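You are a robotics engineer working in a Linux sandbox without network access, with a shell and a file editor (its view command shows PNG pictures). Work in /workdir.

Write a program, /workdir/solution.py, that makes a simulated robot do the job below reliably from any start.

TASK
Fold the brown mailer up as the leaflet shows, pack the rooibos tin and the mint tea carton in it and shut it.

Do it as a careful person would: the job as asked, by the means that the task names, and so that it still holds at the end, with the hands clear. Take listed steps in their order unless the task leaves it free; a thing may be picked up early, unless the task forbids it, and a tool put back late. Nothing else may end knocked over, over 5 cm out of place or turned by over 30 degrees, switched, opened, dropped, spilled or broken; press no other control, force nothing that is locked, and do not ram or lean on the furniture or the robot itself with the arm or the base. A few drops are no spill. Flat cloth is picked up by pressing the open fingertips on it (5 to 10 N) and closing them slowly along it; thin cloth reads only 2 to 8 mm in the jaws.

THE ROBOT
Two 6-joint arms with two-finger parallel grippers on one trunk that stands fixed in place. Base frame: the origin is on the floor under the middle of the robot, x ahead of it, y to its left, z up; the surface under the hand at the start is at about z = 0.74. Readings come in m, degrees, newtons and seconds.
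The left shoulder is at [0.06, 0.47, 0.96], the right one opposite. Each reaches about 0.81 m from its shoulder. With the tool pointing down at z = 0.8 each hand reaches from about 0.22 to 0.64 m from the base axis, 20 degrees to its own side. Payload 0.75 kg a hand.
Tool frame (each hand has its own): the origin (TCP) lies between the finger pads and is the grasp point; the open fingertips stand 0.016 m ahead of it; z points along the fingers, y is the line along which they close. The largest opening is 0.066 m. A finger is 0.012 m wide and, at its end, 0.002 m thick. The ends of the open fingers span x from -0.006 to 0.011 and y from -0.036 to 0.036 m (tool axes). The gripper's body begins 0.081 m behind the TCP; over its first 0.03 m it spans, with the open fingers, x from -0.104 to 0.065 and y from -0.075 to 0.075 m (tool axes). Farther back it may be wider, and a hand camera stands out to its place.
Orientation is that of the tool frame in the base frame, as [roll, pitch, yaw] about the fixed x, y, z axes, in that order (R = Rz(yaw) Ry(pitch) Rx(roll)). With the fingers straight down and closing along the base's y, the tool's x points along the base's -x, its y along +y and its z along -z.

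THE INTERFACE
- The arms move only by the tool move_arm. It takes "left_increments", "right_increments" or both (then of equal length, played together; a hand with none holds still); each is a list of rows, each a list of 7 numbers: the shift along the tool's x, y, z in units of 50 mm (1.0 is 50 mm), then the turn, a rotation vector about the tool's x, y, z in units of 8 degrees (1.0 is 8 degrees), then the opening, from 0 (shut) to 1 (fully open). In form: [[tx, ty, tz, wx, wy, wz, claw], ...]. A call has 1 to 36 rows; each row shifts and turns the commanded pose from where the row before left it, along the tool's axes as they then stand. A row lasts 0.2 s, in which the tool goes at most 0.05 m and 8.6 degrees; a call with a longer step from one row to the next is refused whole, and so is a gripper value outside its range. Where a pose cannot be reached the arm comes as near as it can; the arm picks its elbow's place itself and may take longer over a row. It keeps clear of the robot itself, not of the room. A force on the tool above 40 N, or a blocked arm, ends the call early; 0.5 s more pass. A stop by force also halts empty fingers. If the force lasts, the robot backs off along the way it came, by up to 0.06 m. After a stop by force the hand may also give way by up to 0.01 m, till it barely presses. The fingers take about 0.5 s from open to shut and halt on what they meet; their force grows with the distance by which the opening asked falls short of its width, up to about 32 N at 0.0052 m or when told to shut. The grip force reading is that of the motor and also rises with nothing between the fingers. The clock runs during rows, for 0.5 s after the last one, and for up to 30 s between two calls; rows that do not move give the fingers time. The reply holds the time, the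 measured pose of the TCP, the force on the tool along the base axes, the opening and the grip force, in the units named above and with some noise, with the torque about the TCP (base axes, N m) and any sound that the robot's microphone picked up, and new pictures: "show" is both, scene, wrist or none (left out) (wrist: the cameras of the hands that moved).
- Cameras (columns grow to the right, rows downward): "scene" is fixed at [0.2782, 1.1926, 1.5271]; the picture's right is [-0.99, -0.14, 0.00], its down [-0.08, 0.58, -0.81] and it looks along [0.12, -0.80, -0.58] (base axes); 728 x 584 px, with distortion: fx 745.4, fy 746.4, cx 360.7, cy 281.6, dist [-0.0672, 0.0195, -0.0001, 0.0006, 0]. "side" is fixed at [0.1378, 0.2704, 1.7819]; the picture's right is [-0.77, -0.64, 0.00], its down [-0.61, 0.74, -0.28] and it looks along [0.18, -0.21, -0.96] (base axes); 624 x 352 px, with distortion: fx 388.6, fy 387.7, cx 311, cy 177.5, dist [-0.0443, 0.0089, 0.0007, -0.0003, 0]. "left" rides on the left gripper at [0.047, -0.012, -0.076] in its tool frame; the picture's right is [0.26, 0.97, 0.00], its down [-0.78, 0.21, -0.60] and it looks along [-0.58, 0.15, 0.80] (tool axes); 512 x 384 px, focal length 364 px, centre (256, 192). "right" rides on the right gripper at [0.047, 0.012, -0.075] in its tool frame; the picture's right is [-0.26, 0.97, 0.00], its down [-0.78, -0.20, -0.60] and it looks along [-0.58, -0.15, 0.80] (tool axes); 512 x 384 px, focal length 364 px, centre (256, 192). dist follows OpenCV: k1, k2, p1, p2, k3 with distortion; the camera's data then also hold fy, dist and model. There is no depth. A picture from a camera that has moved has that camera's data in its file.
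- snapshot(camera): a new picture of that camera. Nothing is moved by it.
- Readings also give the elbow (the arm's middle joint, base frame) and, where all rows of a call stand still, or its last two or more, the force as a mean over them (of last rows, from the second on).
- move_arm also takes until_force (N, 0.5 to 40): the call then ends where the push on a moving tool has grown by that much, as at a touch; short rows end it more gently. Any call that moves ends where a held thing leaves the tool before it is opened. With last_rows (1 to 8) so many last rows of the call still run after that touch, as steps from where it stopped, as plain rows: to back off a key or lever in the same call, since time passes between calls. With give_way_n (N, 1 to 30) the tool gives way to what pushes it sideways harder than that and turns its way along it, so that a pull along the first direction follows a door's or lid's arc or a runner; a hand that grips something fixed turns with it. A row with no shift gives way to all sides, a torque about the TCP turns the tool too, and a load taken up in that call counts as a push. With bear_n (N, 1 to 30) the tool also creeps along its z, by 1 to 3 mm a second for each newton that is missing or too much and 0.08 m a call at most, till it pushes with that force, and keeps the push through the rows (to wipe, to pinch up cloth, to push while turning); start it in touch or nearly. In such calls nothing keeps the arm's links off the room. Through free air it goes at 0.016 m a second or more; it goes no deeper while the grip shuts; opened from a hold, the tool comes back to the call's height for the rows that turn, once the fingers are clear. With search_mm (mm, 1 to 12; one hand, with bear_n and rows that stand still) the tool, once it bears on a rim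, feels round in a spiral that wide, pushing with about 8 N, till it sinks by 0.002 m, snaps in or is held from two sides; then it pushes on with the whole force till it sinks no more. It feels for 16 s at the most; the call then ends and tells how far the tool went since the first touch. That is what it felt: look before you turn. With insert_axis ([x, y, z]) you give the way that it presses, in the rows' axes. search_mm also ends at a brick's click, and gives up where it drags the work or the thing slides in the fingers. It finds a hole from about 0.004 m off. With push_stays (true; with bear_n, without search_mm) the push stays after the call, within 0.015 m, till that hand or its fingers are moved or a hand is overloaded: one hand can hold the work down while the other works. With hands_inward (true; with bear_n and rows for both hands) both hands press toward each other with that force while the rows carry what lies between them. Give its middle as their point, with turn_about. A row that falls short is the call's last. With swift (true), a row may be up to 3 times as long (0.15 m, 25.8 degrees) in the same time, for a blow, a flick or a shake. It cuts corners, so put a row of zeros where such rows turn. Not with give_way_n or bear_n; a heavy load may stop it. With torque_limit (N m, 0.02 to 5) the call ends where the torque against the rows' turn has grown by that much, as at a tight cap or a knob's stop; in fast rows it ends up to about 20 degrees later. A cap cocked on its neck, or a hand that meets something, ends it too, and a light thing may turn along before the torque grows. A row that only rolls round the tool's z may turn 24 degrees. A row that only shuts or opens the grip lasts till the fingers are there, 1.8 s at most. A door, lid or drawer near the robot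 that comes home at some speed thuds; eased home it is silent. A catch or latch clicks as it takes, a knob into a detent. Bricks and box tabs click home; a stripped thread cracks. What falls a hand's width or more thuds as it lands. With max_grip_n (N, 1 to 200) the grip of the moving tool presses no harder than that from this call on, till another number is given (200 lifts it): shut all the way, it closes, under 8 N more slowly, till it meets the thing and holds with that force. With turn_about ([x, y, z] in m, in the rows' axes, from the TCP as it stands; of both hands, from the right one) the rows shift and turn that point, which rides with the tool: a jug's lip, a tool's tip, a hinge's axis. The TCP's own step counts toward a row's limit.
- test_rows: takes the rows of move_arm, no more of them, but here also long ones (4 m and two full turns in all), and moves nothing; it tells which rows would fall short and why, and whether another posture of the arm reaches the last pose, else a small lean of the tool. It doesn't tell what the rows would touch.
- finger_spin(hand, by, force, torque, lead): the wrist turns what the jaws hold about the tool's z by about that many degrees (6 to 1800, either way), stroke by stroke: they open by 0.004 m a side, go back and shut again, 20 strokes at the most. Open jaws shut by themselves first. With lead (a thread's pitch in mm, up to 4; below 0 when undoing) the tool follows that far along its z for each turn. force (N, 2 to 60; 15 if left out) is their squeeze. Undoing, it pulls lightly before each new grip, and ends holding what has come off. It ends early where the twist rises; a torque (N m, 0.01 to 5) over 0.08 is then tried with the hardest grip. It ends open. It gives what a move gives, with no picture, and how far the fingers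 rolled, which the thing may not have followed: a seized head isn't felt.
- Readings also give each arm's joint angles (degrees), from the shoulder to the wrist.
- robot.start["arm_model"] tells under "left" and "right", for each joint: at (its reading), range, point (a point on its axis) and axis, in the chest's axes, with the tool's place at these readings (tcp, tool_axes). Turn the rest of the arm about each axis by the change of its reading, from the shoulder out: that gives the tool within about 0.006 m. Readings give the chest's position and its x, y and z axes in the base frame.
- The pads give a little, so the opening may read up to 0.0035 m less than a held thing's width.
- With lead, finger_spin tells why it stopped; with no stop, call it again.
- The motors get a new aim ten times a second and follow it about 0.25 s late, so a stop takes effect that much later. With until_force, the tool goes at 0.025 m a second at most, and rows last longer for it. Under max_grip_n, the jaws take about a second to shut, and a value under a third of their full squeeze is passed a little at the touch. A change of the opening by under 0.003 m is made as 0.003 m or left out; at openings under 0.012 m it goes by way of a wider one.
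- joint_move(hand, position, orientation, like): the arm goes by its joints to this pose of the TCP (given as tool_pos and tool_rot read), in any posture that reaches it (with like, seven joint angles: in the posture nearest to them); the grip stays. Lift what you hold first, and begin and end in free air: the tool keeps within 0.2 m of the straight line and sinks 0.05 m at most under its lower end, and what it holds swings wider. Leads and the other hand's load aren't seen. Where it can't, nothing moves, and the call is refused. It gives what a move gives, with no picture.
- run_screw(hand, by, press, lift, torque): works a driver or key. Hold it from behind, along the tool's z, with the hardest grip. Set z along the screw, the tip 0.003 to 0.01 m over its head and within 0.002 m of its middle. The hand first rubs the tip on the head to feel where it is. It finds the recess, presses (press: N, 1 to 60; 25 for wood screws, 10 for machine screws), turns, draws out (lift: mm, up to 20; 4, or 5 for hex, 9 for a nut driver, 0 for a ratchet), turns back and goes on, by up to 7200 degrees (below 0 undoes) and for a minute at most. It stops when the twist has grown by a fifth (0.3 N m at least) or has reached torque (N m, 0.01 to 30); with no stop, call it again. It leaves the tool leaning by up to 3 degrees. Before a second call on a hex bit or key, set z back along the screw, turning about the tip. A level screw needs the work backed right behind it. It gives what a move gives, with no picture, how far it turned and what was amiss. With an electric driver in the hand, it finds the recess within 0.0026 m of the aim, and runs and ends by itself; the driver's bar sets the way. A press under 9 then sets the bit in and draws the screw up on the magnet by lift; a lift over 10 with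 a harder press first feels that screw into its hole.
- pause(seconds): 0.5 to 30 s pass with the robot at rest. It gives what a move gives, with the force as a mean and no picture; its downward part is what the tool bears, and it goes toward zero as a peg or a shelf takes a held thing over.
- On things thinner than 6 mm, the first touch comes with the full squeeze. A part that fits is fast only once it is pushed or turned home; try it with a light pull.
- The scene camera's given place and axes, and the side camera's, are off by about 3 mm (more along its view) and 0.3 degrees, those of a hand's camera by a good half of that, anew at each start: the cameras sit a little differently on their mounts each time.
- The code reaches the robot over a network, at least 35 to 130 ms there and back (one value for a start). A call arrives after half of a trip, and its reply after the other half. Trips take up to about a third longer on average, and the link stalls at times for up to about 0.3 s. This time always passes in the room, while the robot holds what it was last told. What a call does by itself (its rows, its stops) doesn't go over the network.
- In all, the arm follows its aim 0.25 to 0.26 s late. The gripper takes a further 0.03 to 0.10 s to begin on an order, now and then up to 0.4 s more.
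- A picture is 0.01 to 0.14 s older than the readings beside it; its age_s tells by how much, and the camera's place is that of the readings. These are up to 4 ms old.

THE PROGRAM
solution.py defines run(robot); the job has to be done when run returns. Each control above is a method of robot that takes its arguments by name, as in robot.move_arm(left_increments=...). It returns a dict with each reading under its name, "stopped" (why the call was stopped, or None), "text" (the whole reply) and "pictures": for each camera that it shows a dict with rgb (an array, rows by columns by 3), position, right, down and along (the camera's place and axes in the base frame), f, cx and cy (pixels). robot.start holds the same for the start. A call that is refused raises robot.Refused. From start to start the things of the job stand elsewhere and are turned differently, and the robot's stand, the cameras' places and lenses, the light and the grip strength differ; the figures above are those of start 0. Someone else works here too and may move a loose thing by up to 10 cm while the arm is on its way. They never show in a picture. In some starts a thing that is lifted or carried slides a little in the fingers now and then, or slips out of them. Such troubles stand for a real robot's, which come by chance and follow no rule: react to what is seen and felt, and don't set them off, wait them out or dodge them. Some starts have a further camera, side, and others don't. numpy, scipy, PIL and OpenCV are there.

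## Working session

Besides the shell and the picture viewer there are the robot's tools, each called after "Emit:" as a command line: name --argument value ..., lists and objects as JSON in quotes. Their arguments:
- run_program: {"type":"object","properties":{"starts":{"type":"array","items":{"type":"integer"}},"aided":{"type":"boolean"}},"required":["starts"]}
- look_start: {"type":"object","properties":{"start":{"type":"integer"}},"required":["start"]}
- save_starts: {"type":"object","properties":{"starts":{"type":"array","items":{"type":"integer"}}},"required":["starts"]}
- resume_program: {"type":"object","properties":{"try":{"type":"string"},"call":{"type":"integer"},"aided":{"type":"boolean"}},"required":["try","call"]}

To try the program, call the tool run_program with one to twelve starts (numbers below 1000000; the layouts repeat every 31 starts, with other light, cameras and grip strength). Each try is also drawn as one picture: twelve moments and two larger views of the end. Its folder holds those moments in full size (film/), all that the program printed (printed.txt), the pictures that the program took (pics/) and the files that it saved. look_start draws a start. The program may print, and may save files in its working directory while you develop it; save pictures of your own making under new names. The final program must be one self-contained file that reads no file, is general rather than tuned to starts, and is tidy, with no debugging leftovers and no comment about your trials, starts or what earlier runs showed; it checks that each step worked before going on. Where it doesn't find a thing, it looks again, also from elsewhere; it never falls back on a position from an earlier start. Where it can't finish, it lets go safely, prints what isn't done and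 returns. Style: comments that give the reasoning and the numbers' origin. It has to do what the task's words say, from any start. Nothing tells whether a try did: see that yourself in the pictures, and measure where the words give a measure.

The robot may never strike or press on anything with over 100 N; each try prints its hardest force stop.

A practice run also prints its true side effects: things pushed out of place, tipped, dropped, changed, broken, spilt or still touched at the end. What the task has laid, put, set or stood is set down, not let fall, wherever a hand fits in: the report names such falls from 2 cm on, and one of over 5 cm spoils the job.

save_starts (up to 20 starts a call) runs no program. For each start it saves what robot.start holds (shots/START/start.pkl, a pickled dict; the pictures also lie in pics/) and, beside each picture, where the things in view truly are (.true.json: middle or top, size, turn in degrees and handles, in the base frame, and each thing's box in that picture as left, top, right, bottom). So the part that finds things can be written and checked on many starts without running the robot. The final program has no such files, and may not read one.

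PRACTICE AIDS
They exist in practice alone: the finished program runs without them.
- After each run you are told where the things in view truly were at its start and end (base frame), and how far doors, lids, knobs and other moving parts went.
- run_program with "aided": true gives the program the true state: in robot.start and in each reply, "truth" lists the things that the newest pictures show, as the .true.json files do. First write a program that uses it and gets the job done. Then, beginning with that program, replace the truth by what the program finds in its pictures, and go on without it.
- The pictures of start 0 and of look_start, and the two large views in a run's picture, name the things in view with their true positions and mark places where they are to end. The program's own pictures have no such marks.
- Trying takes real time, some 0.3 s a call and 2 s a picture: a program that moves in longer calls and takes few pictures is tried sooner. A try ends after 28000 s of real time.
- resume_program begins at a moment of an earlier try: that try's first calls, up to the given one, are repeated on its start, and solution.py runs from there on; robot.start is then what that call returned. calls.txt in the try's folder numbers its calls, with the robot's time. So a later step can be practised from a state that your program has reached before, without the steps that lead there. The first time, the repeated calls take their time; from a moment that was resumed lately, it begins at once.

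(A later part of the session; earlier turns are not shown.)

Emit:
run_program --starts '[196,197,198,199,200,201,202,203,204,205,206,207]'

```text
start 196: the program ran to its end; ended at 939 s after 357 calls; force stops 0; side effects: none; picture: runs/117_start196/film.png
truly, at the start (base frame, m): brown mailer middle [0.374, -0.092, 0.741], turned -69.0 degrees; rooibos tin middle [0.345, 0.251, 0.749], turned -3.0 degrees; brown mailer inside top [0.378, -0.09, 0.743], turned -69.0 degrees; mint tea carton middle [0.341, -0.385, 0.749], turned 109.0 degrees; brown mailer left outer wall middle [0.327, 0.03, 0.741], turned to -0.0 degrees (shut 90.0, open 0.0); brown mailer left wall top middle [0.314, 0.062, 0.741], turned to 0.0 degrees (shut 90.0, open 0.0); brown mailer left back ear middle [0.411, 0.052, 0.741], turned to 0.0 degrees (shut 90.0, open 0.0); brown mailer left inner wall middle [0.302, 0.094, 0.741], turned to 0.0 degrees (shut 90.0, open 0.0); brown mailer right inner wall middle [0.446, -0.277, 0.741], turned to 0.0 degrees (shut 90.0, open 0.0); brown mailer right wall top middle [0.434, -0.245, 0.741], turned to 0.0 degrees (shut 90.0, open 0.0); brown mailer left front ear middle [0.25, -0.011, 0.741], turned to -0.0 degrees (shut 90.0, open 0.0); brown mailer right outer wall middle [0.421, -0.213, 0.741], turned to -0.0 degrees (shut 90.0, open 0.0); brown mailer right front ear middle [0.337, -0.235, 0.741], turned to -0.0 degrees (shut 90.0, open 0.0); brown mailer back wall middle [0.456, -0.06, 0.741], turned to -0.0 degrees (shut 90.0, open 0.0); brown mailer left lid wing middle [0.497, 0.075, 0.741], turned to 0.0 degrees (shut 90.0, open 0.0); brown mailer right back ear middle [0.498, -0.172, 0.741], turned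 to 0.0 degrees (shut 90.0, open 0.0)
truly, at the end (base frame, m): brown mailer middle [0.373, -0.004, 0.741], turned -91.0 degrees; rooibos tin middle [0.379, 0.034, 0.752], turned 179.0 degrees; mint tea carton middle [0.377, -0.043, 0.752], turned 0.0 degrees; brown mailer right wall top middle [0.371, -0.099, 0.805], turned to 81.1 degrees (shut 90.0, open 0.0); brown mailer left wall top middle [0.375, 0.092, 0.805], turned to 81.0 degrees (shut 90.0, open 0.0); brown mailer right outer wall middle [0.371, -0.102, 0.773], turned to 89.6 degrees (shut 90.0, open 0.0); brown mailer left outer wall middle [0.375, 0.095, 0.773], turned to 89.6 degrees (shut 90.0, open 0.0); brown mailer right inner wall middle [0.371, -0.095, 0.775], turned to 98.1 degrees (shut 90.0, open 0.0); brown mailer right lid wing middle [0.372, -0.089, 0.779], turned to 94.9 degrees (shut 90.0, open 0.0); brown mailer left inner wall middle [0.375, 0.088, 0.775], turned to 98.3 degrees (shut 90.0, open 0.0); brown mailer left lid wing middle [0.376, 0.08, 0.779], turned to 97.8 degrees (shut 90.0, open 0.0); brown mailer lid middle [0.374, -0.004, 0.802], turned to 91.5 degrees (shut 90.0, open 0.0); brown mailer back wall middle [0.429, -0.005, 0.773], turned to 90.9 degrees (shut 90.0, open 0.0); brown mailer tuck flap middle [0.319, -0.002, 0.772], turned to 88.1 degrees (shut 90.0, open 0.0); brown mailer front wall middle [0.316, -0.002, 0.773], turned to 89.4 degrees (shut 90.0, open 0.0); leaflet middle [0.772, -0.205, 0.873], turned -90.0 degrees
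truly, parts that move: brown mailer left outer wall turns from 90 (shut) to 0 (open) degrees: -0 at the start, -0 to 90.6 on the way, 89.6 at the end; brown mailer left wall top turns from 90 (shut) to 0 (open) degrees: 0 at the start, -0.2 to 98.4 on the way, 81 at the end; brown mailer left back ear turns from 90 (shut) to 0 (open) degrees: 0 at the start, -27.8 to 172 on the way, 89.5 at the end; brown mailer left inner wall turns from 90 (shut) to 0 (open) degrees: 0 at the start, 0 to 104.5 on the way, 98.3 at the end; brown mailer right inner wall turns from 90 (shut) to 0 (open) degrees: 0 at the start, -0.1 to 110.2 on the way, 98.1 at the end; brown mailer right wall top turns from 90 (shut) to 0 (open) degrees: 0 at the start, -0.1 to 95.1 on the way, 81.1 at the end; brown mailer left front ear turns from 90 (shut) to 0 (open) degrees: -0 at the start, -36.4 to 172 on the way, 89.5 at the end; brown mailer right outer wall turns from 90 (shut) to 0 (open) degrees: -0 at the start, -0.1 to 90.9 on the way, 89.6 at the end
trouble: stopped in row 5 (left hand): the held thing left the tool; the commanded pose is now the measured one
done: the mailer is folded, packed and shut

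start 197: the program ran to its end; ended at 878 s after 329 calls; force stops 0; side effects: none; picture: runs/117_start197/film.png
truly, at the start (base frame, m): brown mailer middle [0.354, 0.094, 0.741], turned -83.0 degrees; rooibos tin middle [0.331, 0.455, 0.749], turned -171.0 degrees; brown mailer inside top [0.358, 0.095, 0.743], turned -83.0 degrees; mint tea carton middle [0.4, -0.228, 0.749], turned -47.0 degrees; brown mailer right wall top middle [0.374, -0.069, 0.741], turned to 0.0 degrees (shut 90.0, open 0.0); brown mailer right outer wall middle [0.37, -0.035, 0.741], turned to -0.0 degrees (shut 90.0, open 0.0); brown mailer right inner wall middle [0.378, -0.103, 0.741], turned to 0.0 degrees (shut 90.0, open 0.0); brown mailer right front ear middle [0.282, -0.035, 0.741], turned to -0.0 degrees (shut 90.0, open 0.0); brown mailer right back ear middle [0.454, -0.014, 0.741], turned to 0.0 degrees (shut 90.0, open 0.0); brown mailer front wall middle [0.267, 0.084, 0.741], turned to 0.0 degrees (shut 90.0, open 0.0); brown mailer left wall top middle [0.334, 0.258, 0.741], turned to 0.0 degrees (shut 90.0, open 0.0); brown mailer left inner wall middle [0.33, 0.292, 0.741], turned to 0.0 degrees (shut 90.0, open 0.0); brown mailer left outer wall middle [0.338, 0.224, 0.741], turned to -0.0 degrees (shut 90.0, open 0.0); brown mailer back wall middle [0.441, 0.105, 0.741], turned to -0.0 degrees (shut 90.0, open 0.0); brown mailer right lid wing middle [0.541, 0.006, 0.741], turned to 0.0 degrees (shut 90.0, open 0.0); brown mailer left front ear middle [0.253, 0.203, 0.741], turned to -0.0 degrees (shut 90.0, open 0.0)
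truly, at the end (base frame, m): brown mailer middle [0.378, -0.005, 0.741], turned -90.0 degrees; rooibos tin middle [0.387, 0.031, 0.752], turned 1.0 degrees; brown mailer inside top [0.382, -0.005, 0.743], turned -90.0 degrees; mint tea carton middle [0.385, -0.042, 0.752], turned 1.0 degrees; brown mailer right wall top middle [0.378, -0.1, 0.805], turned to 81.4 degrees (shut 90.0, open 0.0); brown mailer left wall top middle [0.378, 0.091, 0.805], turned to 81.9 degrees (shut 90.0, open 0.0); brown mailer right outer wall middle [0.378, -0.103, 0.773], turned to 89.6 degrees (shut 90.0, open 0.0); brown mailer left outer wall middle [0.378, 0.094, 0.773], turned to 89.6 degrees (shut 90.0, open 0.0); brown mailer right inner wall middle [0.378, -0.096, 0.775], turned to 97.8 degrees (shut 90.0, open 0.0); brown mailer right front ear middle [0.346, -0.1, 0.772], turned to 89.5 degrees (shut 90.0, open 0.0); brown mailer right back ear middle [0.409, -0.1, 0.771], turned to 89.5 degrees (shut 90.0, open 0.0); brown mailer left inner wall middle [0.378, 0.087, 0.774], turned to 97.3 degrees (shut 90.0, open 0.0); brown mailer right lid wing middle [0.379, -0.088, 0.779], turned to 98.1 degrees (shut 90.0, open 0.0); brown mailer left front ear middle [0.346, 0.09, 0.772], turned to 89.5 degrees (shut 90.0, open 0.0); brown mailer left back ear middle [0.408, 0.091, 0.771], turned to 89.5 degrees (shut 90.0, open 0.0); brown mailer left lid wing middle [0.379, 0.081, 0.779], turned to 94.3 degrees (shut 90.0, open 0.0)
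truly, parts that move: brown mailer right wall top turns from 90 (shut) to 0 (open) degrees: 0 at the start, -0.1 to 94.9 on the way, 81.4 at the end; brown mailer right outer wall turns from 90 (shut) to 0 (open) degrees: -0 at the start, -0 to 90.8 on the way, 89.6 at the end; brown mailer right inner wall turns from 90 (shut) to 0 (open) degrees: 0 at the start, -0.1 to 110.1 on the way, 97.8 at the end; brown mailer right front ear turns from 90 (shut) to 0 (open) degrees: -0 at the start, -41.7 to 172 on the way, 89.5 at the end; brown mailer right back ear turns from 90 (shut) to 0 (open) degrees: 0 at the start, -10.6 to 172 on the way, 89.5 at the end; brown mailer front wall turns from 90 (shut) to 0 (open) degrees: 0 at the start, 0 to 150.2 on the way, 89.4 at the end; brown mailer left wall top turns from 90 (shut) to 0 (open) degrees: 0 at the start, -0.2 to 99 on the way, 81.9 at the end; brown mailer left inner wall turns from 90 (shut) to 0 (open) degrees: 0 at the start, -0.1 to 105.2 on the way, 97.3 at the end
done: the mailer is folded, packed and shut

start 198: the program ran to its end; ended at 907 s after 350 calls; force stops 0; side effects: none; picture: runs/117_start198/film.png
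truly, at the start (base frame, m): brown mailer middle [0.324, -0.135, 0.741], turned -124.0 degrees; rooibos tin middle [0.475, 0.134, 0.749], turned 116.0 degrees; brown mailer inside top [0.327, -0.137, 0.743], turned -124.0 degrees; mint tea carton middle [0.32, -0.421, 0.749], turned -47.0 degrees; brown mailer right lid wing middle [0.407, -0.324, 0.741], turned to 0.0 degrees (shut 90.0, open 0.0); brown mailer right back ear middle [0.329, -0.283, 0.741], turned to 0.0 degrees (shut 90.0, open 0.0); brown mailer tuck flap middle [0.537, -0.278, 0.741], turned to -0.0 degrees (shut 90.0, open 0.0); brown mailer lid middle [0.468, -0.232, 0.741], turned to -0.0 degrees (shut 90.0, open 0.0); thick post middle [0.355, -0.648, 0.808], turned -90.0 degrees; brown mailer back wall middle [0.397, -0.184, 0.741], turned to -0.0 degrees (shut 90.0, open 0.0); brown mailer left front ear middle [0.319, 0.013, 0.741], turned to -0.0 degrees (shut 90.0, open 0.0); brown mailer right wall top middle [0.232, -0.272, 0.741], turned to 0.0 degrees (shut 90.0, open 0.0); brown mailer right outer wall middle [0.251, -0.243, 0.741], turned to -0.0 degrees (shut 90.0, open 0.0); brown mailer right inner wall middle [0.213, -0.3, 0.741], turned to 0.0 degrees (shut 90.0, open 0.0); thin post middle [0.299, -0.648, 0.8], turned -90.0 degrees; brown mailer front wall middle [0.251, -0.086, 0.741], turned to 0.0 degrees (shut 90.0, open 0.0)
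truly, at the end (base frame, m): brown mailer middle [0.37, -0.01, 0.741], turned -87.0 degrees; rooibos tin middle [0.371, 0.021, 0.752], turned -176.0 degrees; brown mailer inside top [0.374, -0.01, 0.743], turned -87.0 degrees; mint tea carton middle [0.381, -0.05, 0.752], turned -176.0 degrees; brown mailer right wall top middle [0.375, -0.105, 0.805], turned to 82.3 degrees (shut 90.0, open 0.0); brown mailer left wall top middle [0.365, 0.085, 0.805], turned to 82.6 degrees (shut 90.0, open 0.0); brown mailer right outer wall middle [0.375, -0.109, 0.773], turned to 89.6 degrees (shut 90.0, open 0.0); brown mailer right inner wall middle [0.375, -0.102, 0.774], turned to 97.0 degrees (shut 90.0, open 0.0); brown mailer right front ear middle [0.343, -0.107, 0.772], turned to 89.5 degrees (shut 90.0, open 0.0); brown mailer right back ear middle [0.406, -0.104, 0.771], turned to 89.5 degrees (shut 90.0, open 0.0); brown mailer left outer wall middle [0.364, 0.088, 0.773], turned to 89.6 degrees (shut 90.0, open 0.0); brown mailer right lid wing middle [0.375, -0.094, 0.779], turned to 98.3 degrees (shut 90.0, open 0.0); brown mailer left back ear middle [0.395, 0.086, 0.771], turned to 89.5 degrees (shut 90.0, open 0.0); brown mailer left inner wall middle [0.365, 0.081, 0.774], turned to 96.7 degrees (shut 90.0, open 0.0); brown mailer left lid wing middle [0.366, 0.073, 0.779], turned to 98.1 degrees (shut 90.0, open 0.0); brown mailer left front ear middle [0.333, 0.083, 0.772], turned to 89.5 degrees (shut 90.0, open 0.0)
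truly, parts that move: brown mailer right lid wing turns from 90 (shut) to 0 (open) degrees: 0 at the start, -0.4 to 172 on the way, 98.3 at the end; brown mailer right back ear turns from 90 (shut) to 0 (open) degrees: 0 at the start, -13.3 to 172 on the way, 89.5 at the end; brown mailer tuck flap turns from 90 (shut) to 0 (open) degrees: -0 at the start, -0 to 110 on the way, 88.1 at the end; brown mailer lid turns from 90 (shut) to 0 (open) degrees: -0 at the start, -4.7 to 91.5 on the way, 91.5 at the end; brown mailer back wall turns from 90 (shut) to 0 (open) degrees: -0 at the start, -0.1 to 147.3 on the way, 90.9 at the end; brown mailer left front ear turns from 90 (shut) to 0 (open) degrees: -0 at the start, -41.3 to 172 on the way, 89.5 at the end; brown mailer right wall top turns from 90 (shut) to 0 (open) degrees: 0 at the start, -0.1 to 92.8 on the way, 82.3 at the end; brown mailer right outer wall turns from 90 (shut) to 0 (open) degrees: -0 at the start, -0.1 to 91 on the way, 89.6 at the end
done: the mailer is folded, packed and shut

start 199: the program ran to its end; ended at 905 s after 326 calls; force stops 0; side effects: none; picture: runs/117_start199/film.png
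truly, at the start (base frame, m): brown mailer middle [0.292, 0.003, 0.741], turned -104.0 degrees; rooibos tin middle [0.378, 0.35, 0.749], turned 60.0 degrees; brown mailer inside top [0.296, 0.002, 0.743], turned -104.0 degrees; mint tea carton middle [0.375, -0.289, 0.749], turned 169.0 degrees; brown mailer left inner wall middle [0.341, 0.196, 0.741], turned to 0.0 degrees (shut 90.0, open 0.0); brown mailer left wall top middle [0.333, 0.163, 0.741], turned to 0.0 degrees (shut 90.0, open 0.0); brown mailer left back ear middle [0.406, 0.098, 0.741], turned to 0.0 degrees (shut 90.0, open 0.0); brown mailer left outer wall middle [0.324, 0.129, 0.741], turned to -0.0 degrees (shut 90.0, open 0.0); brown mailer left lid wing middle [0.489, 0.066, 0.741], turned to 0.0 degrees (shut 90.0, open 0.0); brown mailer right back ear middle [0.346, -0.135, 0.741], turned to 0.0 degrees (shut 90.0, open 0.0); brown mailer left front ear middle [0.238, 0.141, 0.741], turned to -0.0 degrees (shut 90.0, open 0.0); brown mailer right outer wall middle [0.26, -0.123, 0.741], turned to -0.0 degrees (shut 90.0, open 0.0); brown mailer right wall top middle [0.251, -0.157, 0.741], turned to 0.0 degrees (shut 90.0, open 0.0); brown mailer right inner wall middle [0.242, -0.19, 0.741], turned to 0.0 degrees (shut 90.0, open 0.0); brown mailer right lid wing middle [0.434, -0.147, 0.741], turned to 0.0 degrees (shut 90.0, open 0.0); brown mailer back wall middle [0.377, -0.019, 0.741], turned to -0.0 degrees (shut 90.0, open 0.0)
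truly, at the end (base frame, m): brown mailer middle [0.371, -0.003, 0.741], turned -90.0 degrees; rooibos tin middle [0.373, 0.034, 0.752], turned 180.0 degrees; brown mailer inside top [0.375, -0.003, 0.743], turned -90.0 degrees; mint tea carton middle [0.373, -0.04, 0.752], turned -179.0 degrees; brown mailer right wall top middle [0.371, -0.099, 0.805], turned to 80.6 degrees (shut 90.0, open 0.0); brown mailer left wall top middle [0.371, 0.092, 0.805], turned to 89.7 degrees (shut 90.0, open 0.0); brown mailer right outer wall middle [0.371, -0.102, 0.773], turned to 89.6 degrees (shut 90.0, open 0.0); brown mailer right inner wall middle [0.371, -0.095, 0.775], turned to 98.7 degrees (shut 90.0, open 0.0); brown mailer right back ear middle [0.402, -0.099, 0.771], turned to 89.5 degrees (shut 90.0, open 0.0); brown mailer right front ear middle [0.339, -0.099, 0.772], turned to 89.5 degrees (shut 90.0, open 0.0); brown mailer left outer wall middle [0.371, 0.095, 0.773], turned to 89.6 degrees (shut 90.0, open 0.0); brown mailer right lid wing middle [0.372, -0.087, 0.779], turned to 98.2 degrees (shut 90.0, open 0.0); brown mailer left inner wall middle [0.371, 0.088, 0.774], turned to 89.7 degrees (shut 90.0, open 0.0); brown mailer left front ear middle [0.339, 0.092, 0.772], turned to 89.6 degrees (shut 90.0, open 0.0); brown mailer left back ear middle [0.402, 0.092, 0.771], turned to 89.5 degrees (shut 90.0, open 0.0); brown mailer left lid wing middle [0.372, 0.08, 0.779], turned to 98.4 degrees (shut 90.0, open 0.0)
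truly, parts that move: brown mailer left inner wall turns from 90 (shut) to 0 (open) degrees: 0 at the start, 0 to 106.3 on the way, 89.7 at the end; brown mailer left wall top turns from 90 (shut) to 0 (open) degrees: 0 at the start, -0.2 to 98.4 on the way, 89.7 at the end; brown mailer left back ear turns from 90 (shut) to 0 (open) degrees: 0 at the start, -26.8 to 172 on the way, 89.5 at the end; brown mailer left outer wall turns from 90 (shut) to 0 (open) degrees: -0 at the start, -0.1 to 90.6 on the way, 89.6 at the end; brown mailer left lid wing turns from 90 (shut) to 0 (open) degrees: 0 at the start, -15.8 to 172 on the way, 98.4 at the end; brown mailer right back ear turns from 90 (shut) to 0 (open) degrees: 0 at the start, -13.2 to 172 on the way, 89.5 at the end; brown mailer left front ear turns from 90 (shut) to 0 (open) degrees: -0 at the start, -40.6 to 172 on the way, 89.6 at the end; brown mailer right outer wall turns from 90 (shut) to 0 (open) degrees: -0 at the start, -0.1 to 90.7 on the way, 89.6 at the end
done: the mailer is folded, packed and shut

start 200: the program ran to its end; ended at 884 s after 340 calls; force stops 0; side effects: none; picture: runs/117_start200/film.png
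truly, at the start (base frame, m): brown mailer middle [0.299, 0.041, 0.741], turned -121.0 degrees; rooibos tin middle [0.253, 0.346, 0.749], turned 160.0 degrees; brown mailer inside top [0.302, 0.039, 0.743], turned -121.0 degrees; mint tea carton middle [0.378, -0.339, 0.749], turned -125.0 degrees; brown mailer left outer wall middle [0.366, 0.153, 0.741], turned to -0.0 degrees (shut 90.0, open 0.0); brown mailer left wall top middle [0.384, 0.183, 0.741], turned to 0.0 degrees (shut 90.0, open 0.0); brown mailer left inner wall middle [0.401, 0.212, 0.741], turned to 0.0 degrees (shut 90.0, open 0.0); brown mailer left back ear middle [0.435, 0.1, 0.741], turned to 0.0 degrees (shut 90.0, open 0.0); brown mailer left front ear middle [0.286, 0.189, 0.741], turned to -0.0 degrees (shut 90.0, open 0.0); brown mailer back wall middle [0.374, -0.004, 0.741], turned to -0.0 degrees (shut 90.0, open 0.0); brown mailer right back ear middle [0.311, -0.106, 0.741], turned to 0.0 degrees (shut 90.0, open 0.0); brown mailer left lid wing middle [0.505, 0.046, 0.741], turned to 0.0 degrees (shut 90.0, open 0.0); brown mailer right outer wall middle [0.231, -0.07, 0.741], turned to -0.0 degrees (shut 90.0, open 0.0); brown mailer front wall middle [0.223, 0.087, 0.741], turned to 0.0 degrees (shut 90.0, open 0.0); brown mailer right wall top middle [0.213, -0.1, 0.741], turned to 0.0 degrees (shut 90.0, open 0.0); brown mailer right inner wall middle [0.196, -0.129, 0.741], turned to 0.0 degrees (shut 90.0, open 0.0)
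truly, at the end (base frame, m): brown mailer middle [0.368, -0.004, 0.741], turned -91.0 degrees; rooibos tin middle [0.374, 0.031, 0.752], turned 0.0 degrees; brown mailer inside top [0.372, -0.004, 0.743], turned -91.0 degrees; mint tea carton middle [0.375, -0.043, 0.752], turned -179.0 degrees; brown mailer right wall top middle [0.367, -0.099, 0.805], turned to 79.8 degrees (shut 90.0, open 0.0); brown mailer left wall top middle [0.37, 0.091, 0.805], turned to 81.4 degrees (shut 90.0, open 0.0); brown mailer right outer wall middle [0.367, -0.102, 0.773], turned to 89.6 degrees (shut 90.0, open 0.0); brown mailer right back ear middle [0.398, -0.099, 0.771], turned to 89.5 degrees (shut 90.0, open 0.0); brown mailer right inner wall middle [0.367, -0.095, 0.775], turned to 99.4 degrees (shut 90.0, open 0.0); brown mailer left outer wall middle [0.37, 0.095, 0.773], turned to 89.6 degrees (shut 90.0, open 0.0); brown mailer right front ear middle [0.335, -0.098, 0.772], turned to 89.5 degrees (shut 90.0, open 0.0); brown mailer right lid wing middle [0.368, -0.087, 0.779], turned to 98.5 degrees (shut 90.0, open 0.0); brown mailer left front ear middle [0.338, 0.092, 0.772], turned to 89.5 degrees (shut 90.0, open 0.0); brown mailer left inner wall middle [0.37, 0.088, 0.775], turned to 97.8 degrees (shut 90.0, open 0.0); brown mailer left back ear middle [0.401, 0.091, 0.771], turned to 89.5 degrees (shut 90.0, open 0.0); brown mailer left lid wing middle [0.371, 0.08, 0.779], turned to 98.2 degrees (shut 90.0, open 0.0)
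truly, parts that move: brown mailer left outer wall turns from 90 (shut) to 0 (open) degrees: -0 at the start, -0 to 90.6 on the way, 89.6 at the end; brown mailer left wall top turns from 90 (shut) to 0 (open) degrees: 0 at the start, -0.2 to 98.8 on the way, 81.4 at the end; brown mailer left inner wall turns from 90 (shut) to 0 (open) degrees: 0 at the start, 0 to 109.6 on the way, 97.8 at the end; brown mailer left back ear turns from 90 (shut) to 0 (open) degrees: 0 at the start, -22.3 to 172 on the way, 89.5 at the end; brown mailer left front ear turns from 90 (shut) to 0 (open) degrees: -0 at the start, -30.5 to 172 on the way, 89.5 at the end; brown mailer back wall turns from 90 (shut) to 0 (open) degrees: -0 at the start, -0.1 to 145.8 on the way, 90.9 at the end; brown mailer right back ear turns from 90 (shut) to 0 (open) degrees: 0 at the start, -10.5 to 172 on the way, 89.5 at the end; brown mailer left lid wing turns from 90 (shut) to 0 (open) degrees: 0 at the start, -17.2 to 172 on the way, 98.2 at the end
trouble: the rooibos tin is no longer under the hand
done: the mailer is folded, packed and shut

start 201: the program ran to its end; ended at 873 s after 319 calls; force stops 0; side effects: none; picture: runs/117_start201/film.png
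truly, at the start (base frame, m): brown mailer middle [0.375, -0.126, 0.741], turned -102.0 degrees; rooibos tin middle [0.425, 0.18, 0.749], turned 27.0 degrees; brown mailer inside top [0.379, -0.127, 0.743], turned -102.0 degrees; mint tea carton middle [0.453, -0.42, 0.749], turned 146.0 degrees; brown mailer left front ear middle [0.314, 0.009, 0.741], turned to -0.0 degrees (shut 90.0, open 0.0); brown mailer left wall top middle [0.408, 0.035, 0.741], turned to 0.0 degrees (shut 90.0, open 0.0); brown mailer left outer wall middle [0.401, 0.001, 0.741], turned to -0.0 degrees (shut 90.0, open 0.0); brown mailer left inner wall middle [0.415, 0.069, 0.741], turned to 0.0 degrees (shut 90.0, open 0.0); brown mailer right wall top middle [0.341, -0.288, 0.741], turned to 0.0 degrees (shut 90.0, open 0.0); brown mailer right inner wall middle [0.334, -0.321, 0.741], turned to 0.0 degrees (shut 90.0, open 0.0); brown mailer right outer wall middle [0.348, -0.253, 0.741], turned to -0.0 degrees (shut 90.0, open 0.0); brown mailer right back ear middle [0.435, -0.261, 0.741], turned to 0.0 degrees (shut 90.0, open 0.0); brown mailer right front ear middle [0.266, -0.226, 0.741], turned to -0.0 degrees (shut 90.0, open 0.0); brown mailer left back ear middle [0.484, -0.026, 0.741], turned to 0.0 degrees (shut 90.0, open 0.0); brown mailer front wall middle [0.289, -0.108, 0.741], turned to 0.0 degrees (shut 90.0, open 0.0); brown mailer right lid wing middle [0.524, -0.269, 0.741], turned to 0.0 degrees (shut 90.0, open 0.0)
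truly, at the end (base frame, m): brown mailer middle [0.376, -0.006, 0.741], turned -92.0 degrees; rooibos tin middle [0.38, 0.029, 0.752], turned -1.0 degrees; brown mailer inside top [0.38, -0.006, 0.743], turned -92.0 degrees; mint tea carton middle [0.38, -0.044, 0.752], turned 180.0 degrees; brown mailer right wall top middle [0.373, -0.101, 0.805], turned to 85.8 degrees (shut 90.0, open 0.0); brown mailer left wall top middle [0.379, 0.089, 0.805], turned to 88.9 degrees (shut 90.0, open 0.0); brown mailer right outer wall middle [0.373, -0.104, 0.773], turned to 89.6 degrees (shut 90.0, open 0.0); brown mailer right back ear middle [0.404, -0.102, 0.771], turned to 89.5 degrees (shut 90.0, open 0.0); brown mailer right inner wall middle [0.373, -0.097, 0.774], turned to 93.5 degrees (shut 90.0, open 0.0); brown mailer left outer wall middle [0.379, 0.093, 0.773], turned to 89.6 degrees (shut 90.0, open 0.0); brown mailer right front ear middle [0.341, -0.1, 0.772], turned to 89.5 degrees (shut 90.0, open 0.0); brown mailer right lid wing middle [0.375, -0.089, 0.779], turned to 98.3 degrees (shut 90.0, open 0.0); brown mailer left front ear middle [0.347, 0.09, 0.772], turned to 89.5 degrees (shut 90.0, open 0.0); brown mailer left inner wall middle [0.379, 0.086, 0.774], turned to 90.5 degrees (shut 90.0, open 0.0); brown mailer left back ear middle [0.41, 0.088, 0.771], turned to 89.5 degrees (shut 90.0, open 0.0); brown mailer left lid wing middle [0.38, 0.079, 0.779], turned to 95.1 degrees (shut 90.0, open 0.0)
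truly, parts that move: brown mailer left front ear turns from 90 (shut) to 0 (open) degrees: -0 at the start, -28.9 to 172 on the way, 89.5 at the end; brown mailer left wall top turns from 90 (shut) to 0 (open) degrees: 0 at the start, -0.1 to 97.8 on the way, 88.9 at the end; brown mailer left outer wall turns from 90 (shut) to 0 (open) degrees: -0 at the start, -0 to 90.6 on the way, 89.6 at the end; brown mailer left inner wall turns from 90 (shut) to 0 (open) degrees: 0 at the start, 0 to 109.4 on the way, 90.5 at the end; brown mailer right wall top turns from 90 (shut) to 0 (open) degrees: 0 at the start, -0.5 to 94.8 on the way, 85.8 at the end; brown mailer right inner wall turns from 90 (shut) to 0 (open) degrees: 0 at the start, 0 to 109.4 on the way, 93.5 at the end; brown mailer right outer wall turns from 90 (shut) to 0 (open) degrees: -0 at the start, -0.1 to 90.9 on the way, 89.6 at the end; brown mailer right back ear turns from 90 (shut) to 0 (open) degrees: 0 at the start, -13.3 to 172 on the way, 89.5 at the end
done: the mailer is folded, packed and shut

start 202: the program ran to its end; ended at 845 s after 309 calls; force stops 0; side effects: none; picture: runs/117_start202/film.png
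truly, at the start (base frame, m): brown mailer middle [0.327, -0.076, 0.741], turned -75.0 degrees; rooibos tin middle [0.401, 0.263, 0.749], turned 117.0 degrees; brown mailer inside top [0.331, -0.075, 0.743], turned -75.0 degrees; mint tea carton middle [0.439, -0.484, 0.749], turned 57.0 degrees; brown mailer left back ear middle [0.379, 0.063, 0.741], turned to 0.0 degrees (shut 90.0, open 0.0); brown mailer left outer wall middle [0.293, 0.05, 0.741], turned to -0.0 degrees (shut 90.0, open 0.0); brown mailer left wall top middle [0.284, 0.083, 0.741], turned to 0.0 degrees (shut 90.0, open 0.0); brown mailer back wall middle [0.412, -0.053, 0.741], turned to -0.0 degrees (shut 90.0, open 0.0); brown mailer left inner wall middle [0.275, 0.116, 0.741], turned to 0.0 degrees (shut 90.0, open 0.0); brown mailer left lid wing middle [0.467, 0.076, 0.741], turned to 0.0 degrees (shut 90.0, open 0.0); brown mailer right inner wall middle [0.379, -0.268, 0.741], turned to 0.0 degrees (shut 90.0, open 0.0); brown mailer left front ear middle [0.212, 0.017, 0.741], turned to -0.0 degrees (shut 90.0, open 0.0); brown mailer right wall top middle [0.37, -0.235, 0.741], turned to 0.0 degrees (shut 90.0, open 0.0); brown mailer lid middle [0.495, -0.03, 0.741], turned to -0.0 degrees (shut 90.0, open 0.0); brown mailer right outer wall middle [0.361, -0.201, 0.741], turned to -0.0 degrees (shut 90.0, open 0.0); brown mailer front wall middle [0.242, -0.099, 0.741], turned to 0.0 degrees (shut 90.0, open 0.0)
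truly, at the end (base frame, m): brown mailer middle [0.376, -0.008, 0.741], turned -92.0 degrees; rooibos tin middle [0.382, 0.026, 0.752], turned 178.0 degrees; brown mailer inside top [0.38, -0.008, 0.743], turned -92.0 degrees; mint tea carton middle [0.38, -0.047, 0.752], turned 178.0 degrees; brown mailer right wall top middle [0.372, -0.103, 0.805], turned to 80.8 degrees (shut 90.0, open 0.0); brown mailer left wall top middle [0.379, 0.087, 0.805], turned to 87.6 degrees (shut 90.0, open 0.0); brown mailer right outer wall middle [0.372, -0.106, 0.773], turned to 89.6 degrees (shut 90.0, open 0.0); brown mailer right back ear middle [0.403, -0.104, 0.771], turned to 89.5 degrees (shut 90.0, open 0.0); brown mailer left outer wall middle [0.379, 0.091, 0.773], turned to 89.6 degrees (shut 90.0, open 0.0); brown mailer right inner wall middle [0.372, -0.099, 0.775], turned to 98.5 degrees (shut 90.0, open 0.0); brown mailer right front ear middle [0.34, -0.102, 0.772], turned to 89.5 degrees (shut 90.0, open 0.0); brown mailer left front ear middle [0.347, 0.088, 0.772], turned to 89.5 degrees (shut 90.0, open 0.0); brown mailer right lid wing middle [0.374, -0.092, 0.779], turned to 98.1 degrees (shut 90.0, open 0.0); brown mailer left inner wall middle [0.379, 0.083, 0.774], turned to 91.8 degrees (shut 90.0, open 0.0); brown mailer left back ear middle [0.41, 0.086, 0.771], turned to 89.5 degrees (shut 90.0, open 0.0); brown mailer left lid wing middle [0.38, 0.076, 0.779], turned to 98.4 degrees (shut 90.0, open 0.0)
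truly, parts that move: brown mailer left back ear turns from 90 (shut) to 0 (open) degrees: 0 at the start, -26.4 to 172 on the way, 89.5 at the end; brown mailer left outer wall turns from 90 (shut) to 0 (open) degrees: -0 at the start, -0.2 to 90.6 on the way, 89.6 at the end; brown mailer left wall top turns from 90 (shut) to 0 (open) degrees: 0 at the start, -0.2 to 98.6 on the way, 87.6 at the end; brown mailer back wall turns from 90 (shut) to 0 (open) degrees: -0 at the start, -0.1 to 147.3 on the way, 90.9 at the end; brown mailer left inner wall turns from 90 (shut) to 0 (open) degrees: 0 at the start, -0.1 to 106.5 on the way, 91.8 at the end; brown mailer left lid wing turns from 90 (shut) to 0 (open) degrees: 0 at the start, -18.3 to 172 on the way, 98.4 at the end; brown mailer right inner wall turns from 90 (shut) to 0 (open) degrees: 0 at the start, -0.1 to 109.5 on the way, 98.5 at the end; brown mailer left front ear turns from 90 (shut) to 0 (open) degrees: -0 at the start, -34.9 to 172 on the way, 89.5 at the end
done: the mailer is folded, packed and shut

start 203: the program ran to its end; ended at 875 s after 327 calls; force stops 0; side effects: none; picture: runs/117_start203/film.png
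truly, at the start (base frame, m): brown mailer middle [0.361, -0.008, 0.741], turned -57.0 degrees; rooibos tin middle [0.352, 0.271, 0.749], turned 124.0 degrees; brown mailer inside top [0.364, -0.006, 0.743], turned -57.0 degrees; mint tea carton middle [0.422, -0.3, 0.749], turned -146.0 degrees; brown mailer left back ear middle [0.369, 0.14, 0.741], turned to 0.0 degrees (shut 90.0, open 0.0); brown mailer left outer wall middle [0.29, 0.101, 0.741], turned to -0.0 degrees (shut 90.0, open 0.0); brown mailer left wall top middle [0.271, 0.131, 0.741], turned to 0.0 degrees (shut 90.0, open 0.0); brown mailer left inner wall middle [0.253, 0.16, 0.741], turned to 0.0 degrees (shut 90.0, open 0.0); brown mailer back wall middle [0.435, 0.04, 0.741], turned to -0.0 degrees (shut 90.0, open 0.0); brown mailer right front ear middle [0.352, -0.156, 0.741], turned to -0.0 degrees (shut 90.0, open 0.0); brown mailer left front ear middle [0.223, 0.046, 0.741], turned to -0.0 degrees (shut 90.0, open 0.0); brown mailer left lid wing middle [0.448, 0.179, 0.741], turned to 0.0 degrees (shut 90.0, open 0.0); brown mailer front wall middle [0.287, -0.055, 0.741], turned to 0.0 degrees (shut 90.0, open 0.0); brown mailer right outer wall middle [0.431, -0.117, 0.741], turned to -0.0 degrees (shut 90.0, open 0.0); brown mailer lid middle [0.507, 0.086, 0.741], turned to -0.0 degrees (shut 90.0, open 0.0); brown mailer right wall top middle [0.45, -0.147, 0.741], turned to 0.0 degrees (shut 90.0, open 0.0)
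truly, at the end (base frame, m): brown mailer middle [0.378, -0.011, 0.741], turned -89.0 degrees; rooibos tin middle [0.385, 0.024, 0.752], turned 2.0 degrees; brown mailer inside top [0.382, -0.011, 0.743], turned -89.0 degrees; mint tea carton middle [0.389, -0.05, 0.752], turned 2.0 degrees; brown mailer right wall top middle [0.379, -0.106, 0.805], turned to 85.9 degrees (shut 90.0, open 0.0); brown mailer left wall top middle [0.376, 0.084, 0.804], turned to 90.6 degrees (shut 90.0, open 0.0); brown mailer right outer wall middle [0.379, -0.109, 0.773], turned to 89.6 degrees (shut 90.0, open 0.0); brown mailer right inner wall middle [0.379, -0.102, 0.774], turned to 93.4 degrees (shut 90.0, open 0.0); brown mailer right back ear middle [0.41, -0.105, 0.771], turned to 89.5 degrees (shut 90.0, open 0.0); brown mailer right front ear middle [0.347, -0.106, 0.772], turned to 89.5 degrees (shut 90.0, open 0.0); brown mailer left outer wall middle [0.376, 0.088, 0.773], turned to 89.6 degrees (shut 90.0, open 0.0); brown mailer right lid wing middle [0.38, -0.094, 0.779], turned to 98.1 degrees (shut 90.0, open 0.0); brown mailer left back ear middle [0.407, 0.085, 0.771], turned to 89.5 degrees (shut 90.0, open 0.0); brown mailer left inner wall middle [0.376, 0.081, 0.773], turned to 88.7 degrees (shut 90.0, open 0.0); brown mailer left front ear middle [0.344, 0.084, 0.772], turned to 89.5 degrees (shut 90.0, open 0.0); brown mailer left lid wing middle [0.378, 0.073, 0.779], turned to 98.5 degrees (shut 90.0, open 0.0)
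truly, parts that move: brown mailer left back ear turns from 90 (shut) to 0 (open) degrees: 0 at the start, -27.8 to 172 on the way, 89.5 at the end; brown mailer left outer wall turns from 90 (shut) to 0 (open) degrees: -0 at the start, -0 to 90.6 on the way, 89.6 at the end; brown mailer left wall top turns from 90 (shut) to 0 (open) degrees: 0 at the start, -0.1 to 98.5 on the way, 90.6 at the end; brown mailer left inner wall turns from 90 (shut) to 0 (open) degrees: 0 at the start, 0 to 108.8 on the way, 88.7 at the end; brown mailer back wall turns from 90 (shut) to 0 (open) degrees: -0 at the start, -0.1 to 148.1 on the way, 90.9 at the end; brown mailer right front ear turns from 90 (shut) to 0 (open) degrees: -0 at the start, -37.2 to 172 on the way, 89.5 at the end; brown mailer left front ear turns from 90 (shut) to 0 (open) degrees: -0 at the start, -37.2 to 172 on the way, 89.5 at the end; brown mailer left lid wing turns from 90 (shut) to 0 (open) degrees: 0 at the start, -17.5 to 172 on the way, 98.5 at the end
done: the mailer is folded, packed and shut

start 204: the program ran to its end; ended at 891 s after 339 calls; force stops 0; side effects: none; picture: runs/117_start204/film.png
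truly, at the start (base frame, m): brown mailer middle [0.304, -0.007, 0.741], turned -88.0 degrees; rooibos tin middle [0.378, 0.309, 0.749], turned -57.0 degrees; brown mailer inside top [0.308, -0.007, 0.743], turned -88.0 degrees; mint tea carton middle [0.396, -0.294, 0.749], turned 32.0 degrees; brown mailer right outer wall middle [0.31, -0.137, 0.741], turned to -0.0 degrees (shut 90.0, open 0.0); brown mailer right back ear middle [0.396, -0.123, 0.741], turned to 0.0 degrees (shut 90.0, open 0.0); brown mailer right wall top middle [0.311, -0.172, 0.741], turned to 0.0 degrees (shut 90.0, open 0.0); brown mailer right inner wall middle [0.312, -0.206, 0.741], turned to 0.0 degrees (shut 90.0, open 0.0); brown mailer left outer wall middle [0.299, 0.123, 0.741], turned to -0.0 degrees (shut 90.0, open 0.0); brown mailer left wall top middle [0.298, 0.158, 0.741], turned to 0.0 degrees (shut 90.0, open 0.0); brown mailer left back ear middle [0.386, 0.117, 0.741], turned to 0.0 degrees (shut 90.0, open 0.0); brown mailer right front ear middle [0.223, -0.13, 0.741], turned to -0.0 degrees (shut 90.0, open 0.0); brown mailer back wall middle [0.392, -0.003, 0.741], turned to -0.0 degrees (shut 90.0, open 0.0); brown mailer left inner wall middle [0.296, 0.192, 0.741], turned to 0.0 degrees (shut 90.0, open 0.0); brown mailer right lid wing middle [0.483, -0.11, 0.741], turned to 0.0 degrees (shut 90.0, open 0.0); brown mailer left front ear middle [0.213, 0.11, 0.741], turned to -0.0 degrees (shut 90.0, open 0.0)
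truly, at the end (base frame, m): brown mailer middle [0.375, 0.007, 0.741], turned -91.0 degrees; rooibos tin middle [0.386, 0.046, 0.752], turned -1.0 degrees; brown mailer inside top [0.379, 0.007, 0.743], turned -91.0 degrees; mint tea carton middle [0.382, -0.03, 0.752], turned -180.0 degrees; brown mailer left wall top middle [0.377, 0.102, 0.805], turned to 87.9 degrees (shut 90.0, open 0.0); brown mailer right wall top middle [0.374, -0.088, 0.805], turned to 87.6 degrees (shut 90.0, open 0.0); brown mailer left outer wall middle [0.377, 0.105, 0.773], turned to 89.6 degrees (shut 90.0, open 0.0); brown mailer right outer wall middle [0.374, -0.092, 0.773], turned to 89.6 degrees (shut 90.0, open 0.0); brown mailer left inner wall middle [0.377, 0.098, 0.774], turned to 91.5 degrees (shut 90.0, open 0.0); brown mailer left back ear middle [0.408, 0.102, 0.771], turned to 89.5 degrees (shut 90.0, open 0.0); brown mailer left front ear middle [0.345, 0.102, 0.772], turned to 89.6 degrees (shut 90.0, open 0.0); brown mailer right back ear middle [0.405, -0.089, 0.771], turned to 89.5 degrees (shut 90.0, open 0.0); brown mailer left lid wing middle [0.378, 0.091, 0.779], turned to 98.1 degrees (shut 90.0, open 0.0); brown mailer right inner wall middle [0.374, -0.084, 0.774], turned to 91.8 degrees (shut 90.0, open 0.0); brown mailer right front ear middle [0.342, -0.088, 0.772], turned to 89.5 degrees (shut 90.0, open 0.0); brown mailer right lid wing middle [0.376, -0.077, 0.779], turned to 98.1 degrees (shut 90.0, open 0.0)
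truly, parts that move: brown mailer right outer wall turns from 90 (shut) to 0 (open) degrees: -0 at the start, -0 to 90.9 on the way, 89.6 at the end; brown mailer right back ear turns from 90 (shut) to 0 (open) degrees: 0 at the start, -15 to 172 on the way, 89.5 at the end; brown mailer right wall top turns from 90 (shut) to 0 (open) degrees: 0 at the start, -0.1 to 96.6 on the way, 87.6 at the end; brown mailer right inner wall turns from 90 (shut) to 0 (open) degrees: 0 at the start, -0.1 to 109.7 on the way, 91.8 at the end; brown mailer left outer wall turns from 90 (shut) to 0 (open) degrees: -0 at the start, -0 to 90.6 on the way, 89.6 at the end; brown mailer left wall top turns from 90 (shut) to 0 (open) degrees: 0 at the start, -0.2 to 98.7 on the way, 87.9 at the end; brown mailer left back ear turns from 90 (shut) to 0 (open) degrees: 0 at the start, -28.8 to 172 on the way, 89.5 at the end; brown mailer right front ear turns from 90 (shut) to 0 (open) degrees: -0 at the start, -34.2 to 172 on the way, 89.5 at the end
done: the mailer is folded, packed and shut

start 205: the program ran to its end; ended at 918 s after 356 calls; force stops 0; side effects: none; picture: runs/117_start205/film.png
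truly, at the start (base frame, m): brown mailer middle [0.344, -0.124, 0.741], turned -110.0 degrees; rooibos tin middle [0.31, 0.145, 0.749], turned -112.0 degrees; brown mailer inside top [0.348, -0.125, 0.743], turned -110.0 degrees; mint tea carton middle [0.455, -0.421, 0.749], turned -29.0 degrees; brown mailer right lid wing middle [0.471, -0.287, 0.741], turned to 0.0 degrees (shut 90.0, open 0.0); brown mailer right back ear middle [0.385, -0.266, 0.741], turned to 0.0 degrees (shut 90.0, open 0.0); brown mailer right inner wall middle [0.276, -0.311, 0.741], turned to 0.0 degrees (shut 90.0, open 0.0); brown mailer right wall top middle [0.288, -0.279, 0.741], turned to 0.0 degrees (shut 90.0, open 0.0); brown mailer right outer wall middle [0.3, -0.246, 0.741], turned to -0.0 degrees (shut 90.0, open 0.0); thick post middle [0.355, -0.648, 0.808], turned -90.0 degrees; brown mailer left front ear middle [0.303, 0.018, 0.741], turned to -0.0 degrees (shut 90.0, open 0.0); thin post middle [0.299, -0.648, 0.8], turned -90.0 degrees; brown mailer lid middle [0.508, -0.183, 0.741], turned to -0.0 degrees (shut 90.0, open 0.0); brown mailer left outer wall middle [0.388, -0.002, 0.741], turned to -0.0 degrees (shut 90.0, open 0.0); brown mailer left wall top middle [0.4, 0.031, 0.741], turned to 0.0 degrees (shut 90.0, open 0.0); brown mailer back wall middle [0.427, -0.154, 0.741], turned to -0.0 degrees (shut 90.0, open 0.0)
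truly, at the end (base frame, m): brown mailer middle [0.371, -0.004, 0.741], turned -91.0 degrees; rooibos tin middle [0.378, 0.033, 0.752], turned 0.0 degrees; brown mailer inside top [0.375, -0.004, 0.743], turned -91.0 degrees; mint tea carton middle [0.375, -0.041, 0.752], turned 1.0 degrees; brown mailer right wall top middle [0.37, -0.099, 0.805], turned to 79.9 degrees (shut 90.0, open 0.0); brown mailer left wall top middle [0.372, 0.091, 0.805], turned to 82.2 degrees (shut 90.0, open 0.0); brown mailer right outer wall middle [0.37, -0.103, 0.773], turned to 89.6 degrees (shut 90.0, open 0.0); brown mailer left outer wall middle [0.372, 0.094, 0.773], turned to 89.6 degrees (shut 90.0, open 0.0); brown mailer right inner wall middle [0.37, -0.096, 0.775], turned to 99.4 degrees (shut 90.0, open 0.0); brown mailer right back ear middle [0.401, -0.1, 0.771], turned to 89.5 degrees (shut 90.0, open 0.0); brown mailer right front ear middle [0.339, -0.099, 0.772], turned to 89.5 degrees (shut 90.0, open 0.0); brown mailer left inner wall middle [0.372, 0.087, 0.774], turned to 97.0 degrees (shut 90.0, open 0.0); brown mailer right lid wing middle [0.372, -0.088, 0.779], turned to 98.1 degrees (shut 90.0, open 0.0); brown mailer left front ear middle [0.34, 0.091, 0.772], turned to 89.6 degrees (shut 90.0, open 0.0); brown mailer left back ear middle [0.403, 0.091, 0.771], turned to 89.5 degrees (shut 90.0, open 0.0); brown mailer left lid wing middle [0.373, 0.079, 0.779], turned to 98.3 degrees (shut 90.0, open 0.0)
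truly, parts that move: brown mailer right lid wing turns from 90 (shut) to 0 (open) degrees: 0 at the start, -0.2 to 172 on the way, 98.1 at the end; brown mailer right back ear turns from 90 (shut) to 0 (open) degrees: 0 at the start, -12.8 to 172 on the way, 89.5 at the end; brown mailer right inner wall turns from 90 (shut) to 0 (open) degrees: 0 at the start, -0.1 to 110.8 on the way, 99.4 at the end; brown mailer right wall top turns from 90 (shut) to 0 (open) degrees: 0 at the start, -0.1 to 84.7 on the way, 79.9 at the end; brown mailer right outer wall turns from 90 (shut) to 0 (open) degrees: -0 at the start, -0.1 to 91 on the way, 89.6 at the end; brown mailer left front ear turns from 90 (shut) to 0 (open) degrees: -0 at the start, -34.9 to 172 on the way, 89.6 at the end; brown mailer lid turns from 90 (shut) to 0 (open) degrees: -0 at the start, -3.9 to 91.5 on the way, 91.5 at the end; brown mailer left outer wall turns from 90 (shut) to 0 (open) degrees: -0 at the start, -0.1 to 90.6 on the way, 89.6 at the end
done: the mailer is folded, packed and shut

start 206: the program ran to its end; ended at 881 s after 333 calls; force stops 0; side effects: none; picture: runs/117_start206/film.png
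truly, at the start (base frame, m): brown mailer middle [0.354, 0.12, 0.741], turned -69.0 degrees; rooibos tin middle [0.437, 0.438, 0.749], turned 22.0 degrees; brown mailer inside top [0.358, 0.122, 0.743], turned -69.0 degrees; mint tea carton middle [0.393, -0.224, 0.749], turned 28.0 degrees; brown mailer left back ear middle [0.393, 0.263, 0.741], turned to 0.0 degrees (shut 90.0, open 0.0); brown mailer right front ear middle [0.316, -0.023, 0.741], turned to -0.0 degrees (shut 90.0, open 0.0); brown mailer left lid wing middle [0.478, 0.285, 0.741], turned to 0.0 degrees (shut 90.0, open 0.0); brown mailer right wall top middle [0.413, -0.034, 0.741], turned to 0.0 degrees (shut 90.0, open 0.0); brown mailer right inner wall middle [0.425, -0.066, 0.741], turned to 0.0 degrees (shut 90.0, open 0.0); brown mailer left outer wall middle [0.308, 0.242, 0.741], turned to -0.0 degrees (shut 90.0, open 0.0); brown mailer right outer wall middle [0.401, -0.001, 0.741], turned to -0.0 degrees (shut 90.0, open 0.0); brown mailer left wall top middle [0.296, 0.274, 0.741], turned to 0.0 degrees (shut 90.0, open 0.0); brown mailer left inner wall middle [0.283, 0.306, 0.741], turned to 0.0 degrees (shut 90.0, open 0.0); brown mailer back wall middle [0.437, 0.152, 0.741], turned to -0.0 degrees (shut 90.0, open 0.0); brown mailer lid middle [0.517, 0.182, 0.741], turned to -0.0 degrees (shut 90.0, open 0.0); brown mailer right back ear middle [0.478, 0.039, 0.741], turned to 0.0 degrees (shut 90.0, open 0.0)
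truly, at the end (base frame, m): brown mailer middle [0.375, -0.012, 0.741], turned -93.0 degrees; rooibos tin middle [0.382, 0.026, 0.752], turned 177.0 degrees; brown mailer inside top [0.379, -0.012, 0.743], turned -93.0 degrees; mint tea carton middle [0.378, -0.049, 0.752], turned 178.0 degrees; brown mailer right wall top middle [0.371, -0.107, 0.805], turned to 80.6 degrees (shut 90.0, open 0.0); brown mailer left wall top middle [0.379, 0.083, 0.805], turned to 81.0 degrees (shut 90.0, open 0.0); brown mailer right outer wall middle [0.371, -0.11, 0.773], turned to 89.6 degrees (shut 90.0, open 0.0); brown mailer right back ear middle [0.402, -0.108, 0.771], turned to 89.5 degrees (shut 90.0, open 0.0); brown mailer right inner wall middle [0.371, -0.103, 0.775], turned to 98.6 degrees (shut 90.0, open 0.0); brown mailer left outer wall middle [0.38, 0.086, 0.773], turned to 89.6 degrees (shut 90.0, open 0.0); brown mailer right front ear middle [0.339, -0.106, 0.772], turned to 89.5 degrees (shut 90.0, open 0.0); brown mailer right lid wing middle [0.373, -0.096, 0.779], turned to 97.9 degrees (shut 90.0, open 0.0); brown mailer left front ear middle [0.348, 0.084, 0.772], turned to 89.5 degrees (shut 90.0, open 0.0); brown mailer left inner wall middle [0.379, 0.079, 0.775], turned to 98.3 degrees (shut 90.0, open 0.0); brown mailer left back ear middle [0.41, 0.082, 0.771], turned to 89.5 degrees (shut 90.0, open 0.0); brown mailer left lid wing middle [0.38, 0.072, 0.779], turned to 97.6 degrees (shut 90.0, open 0.0)
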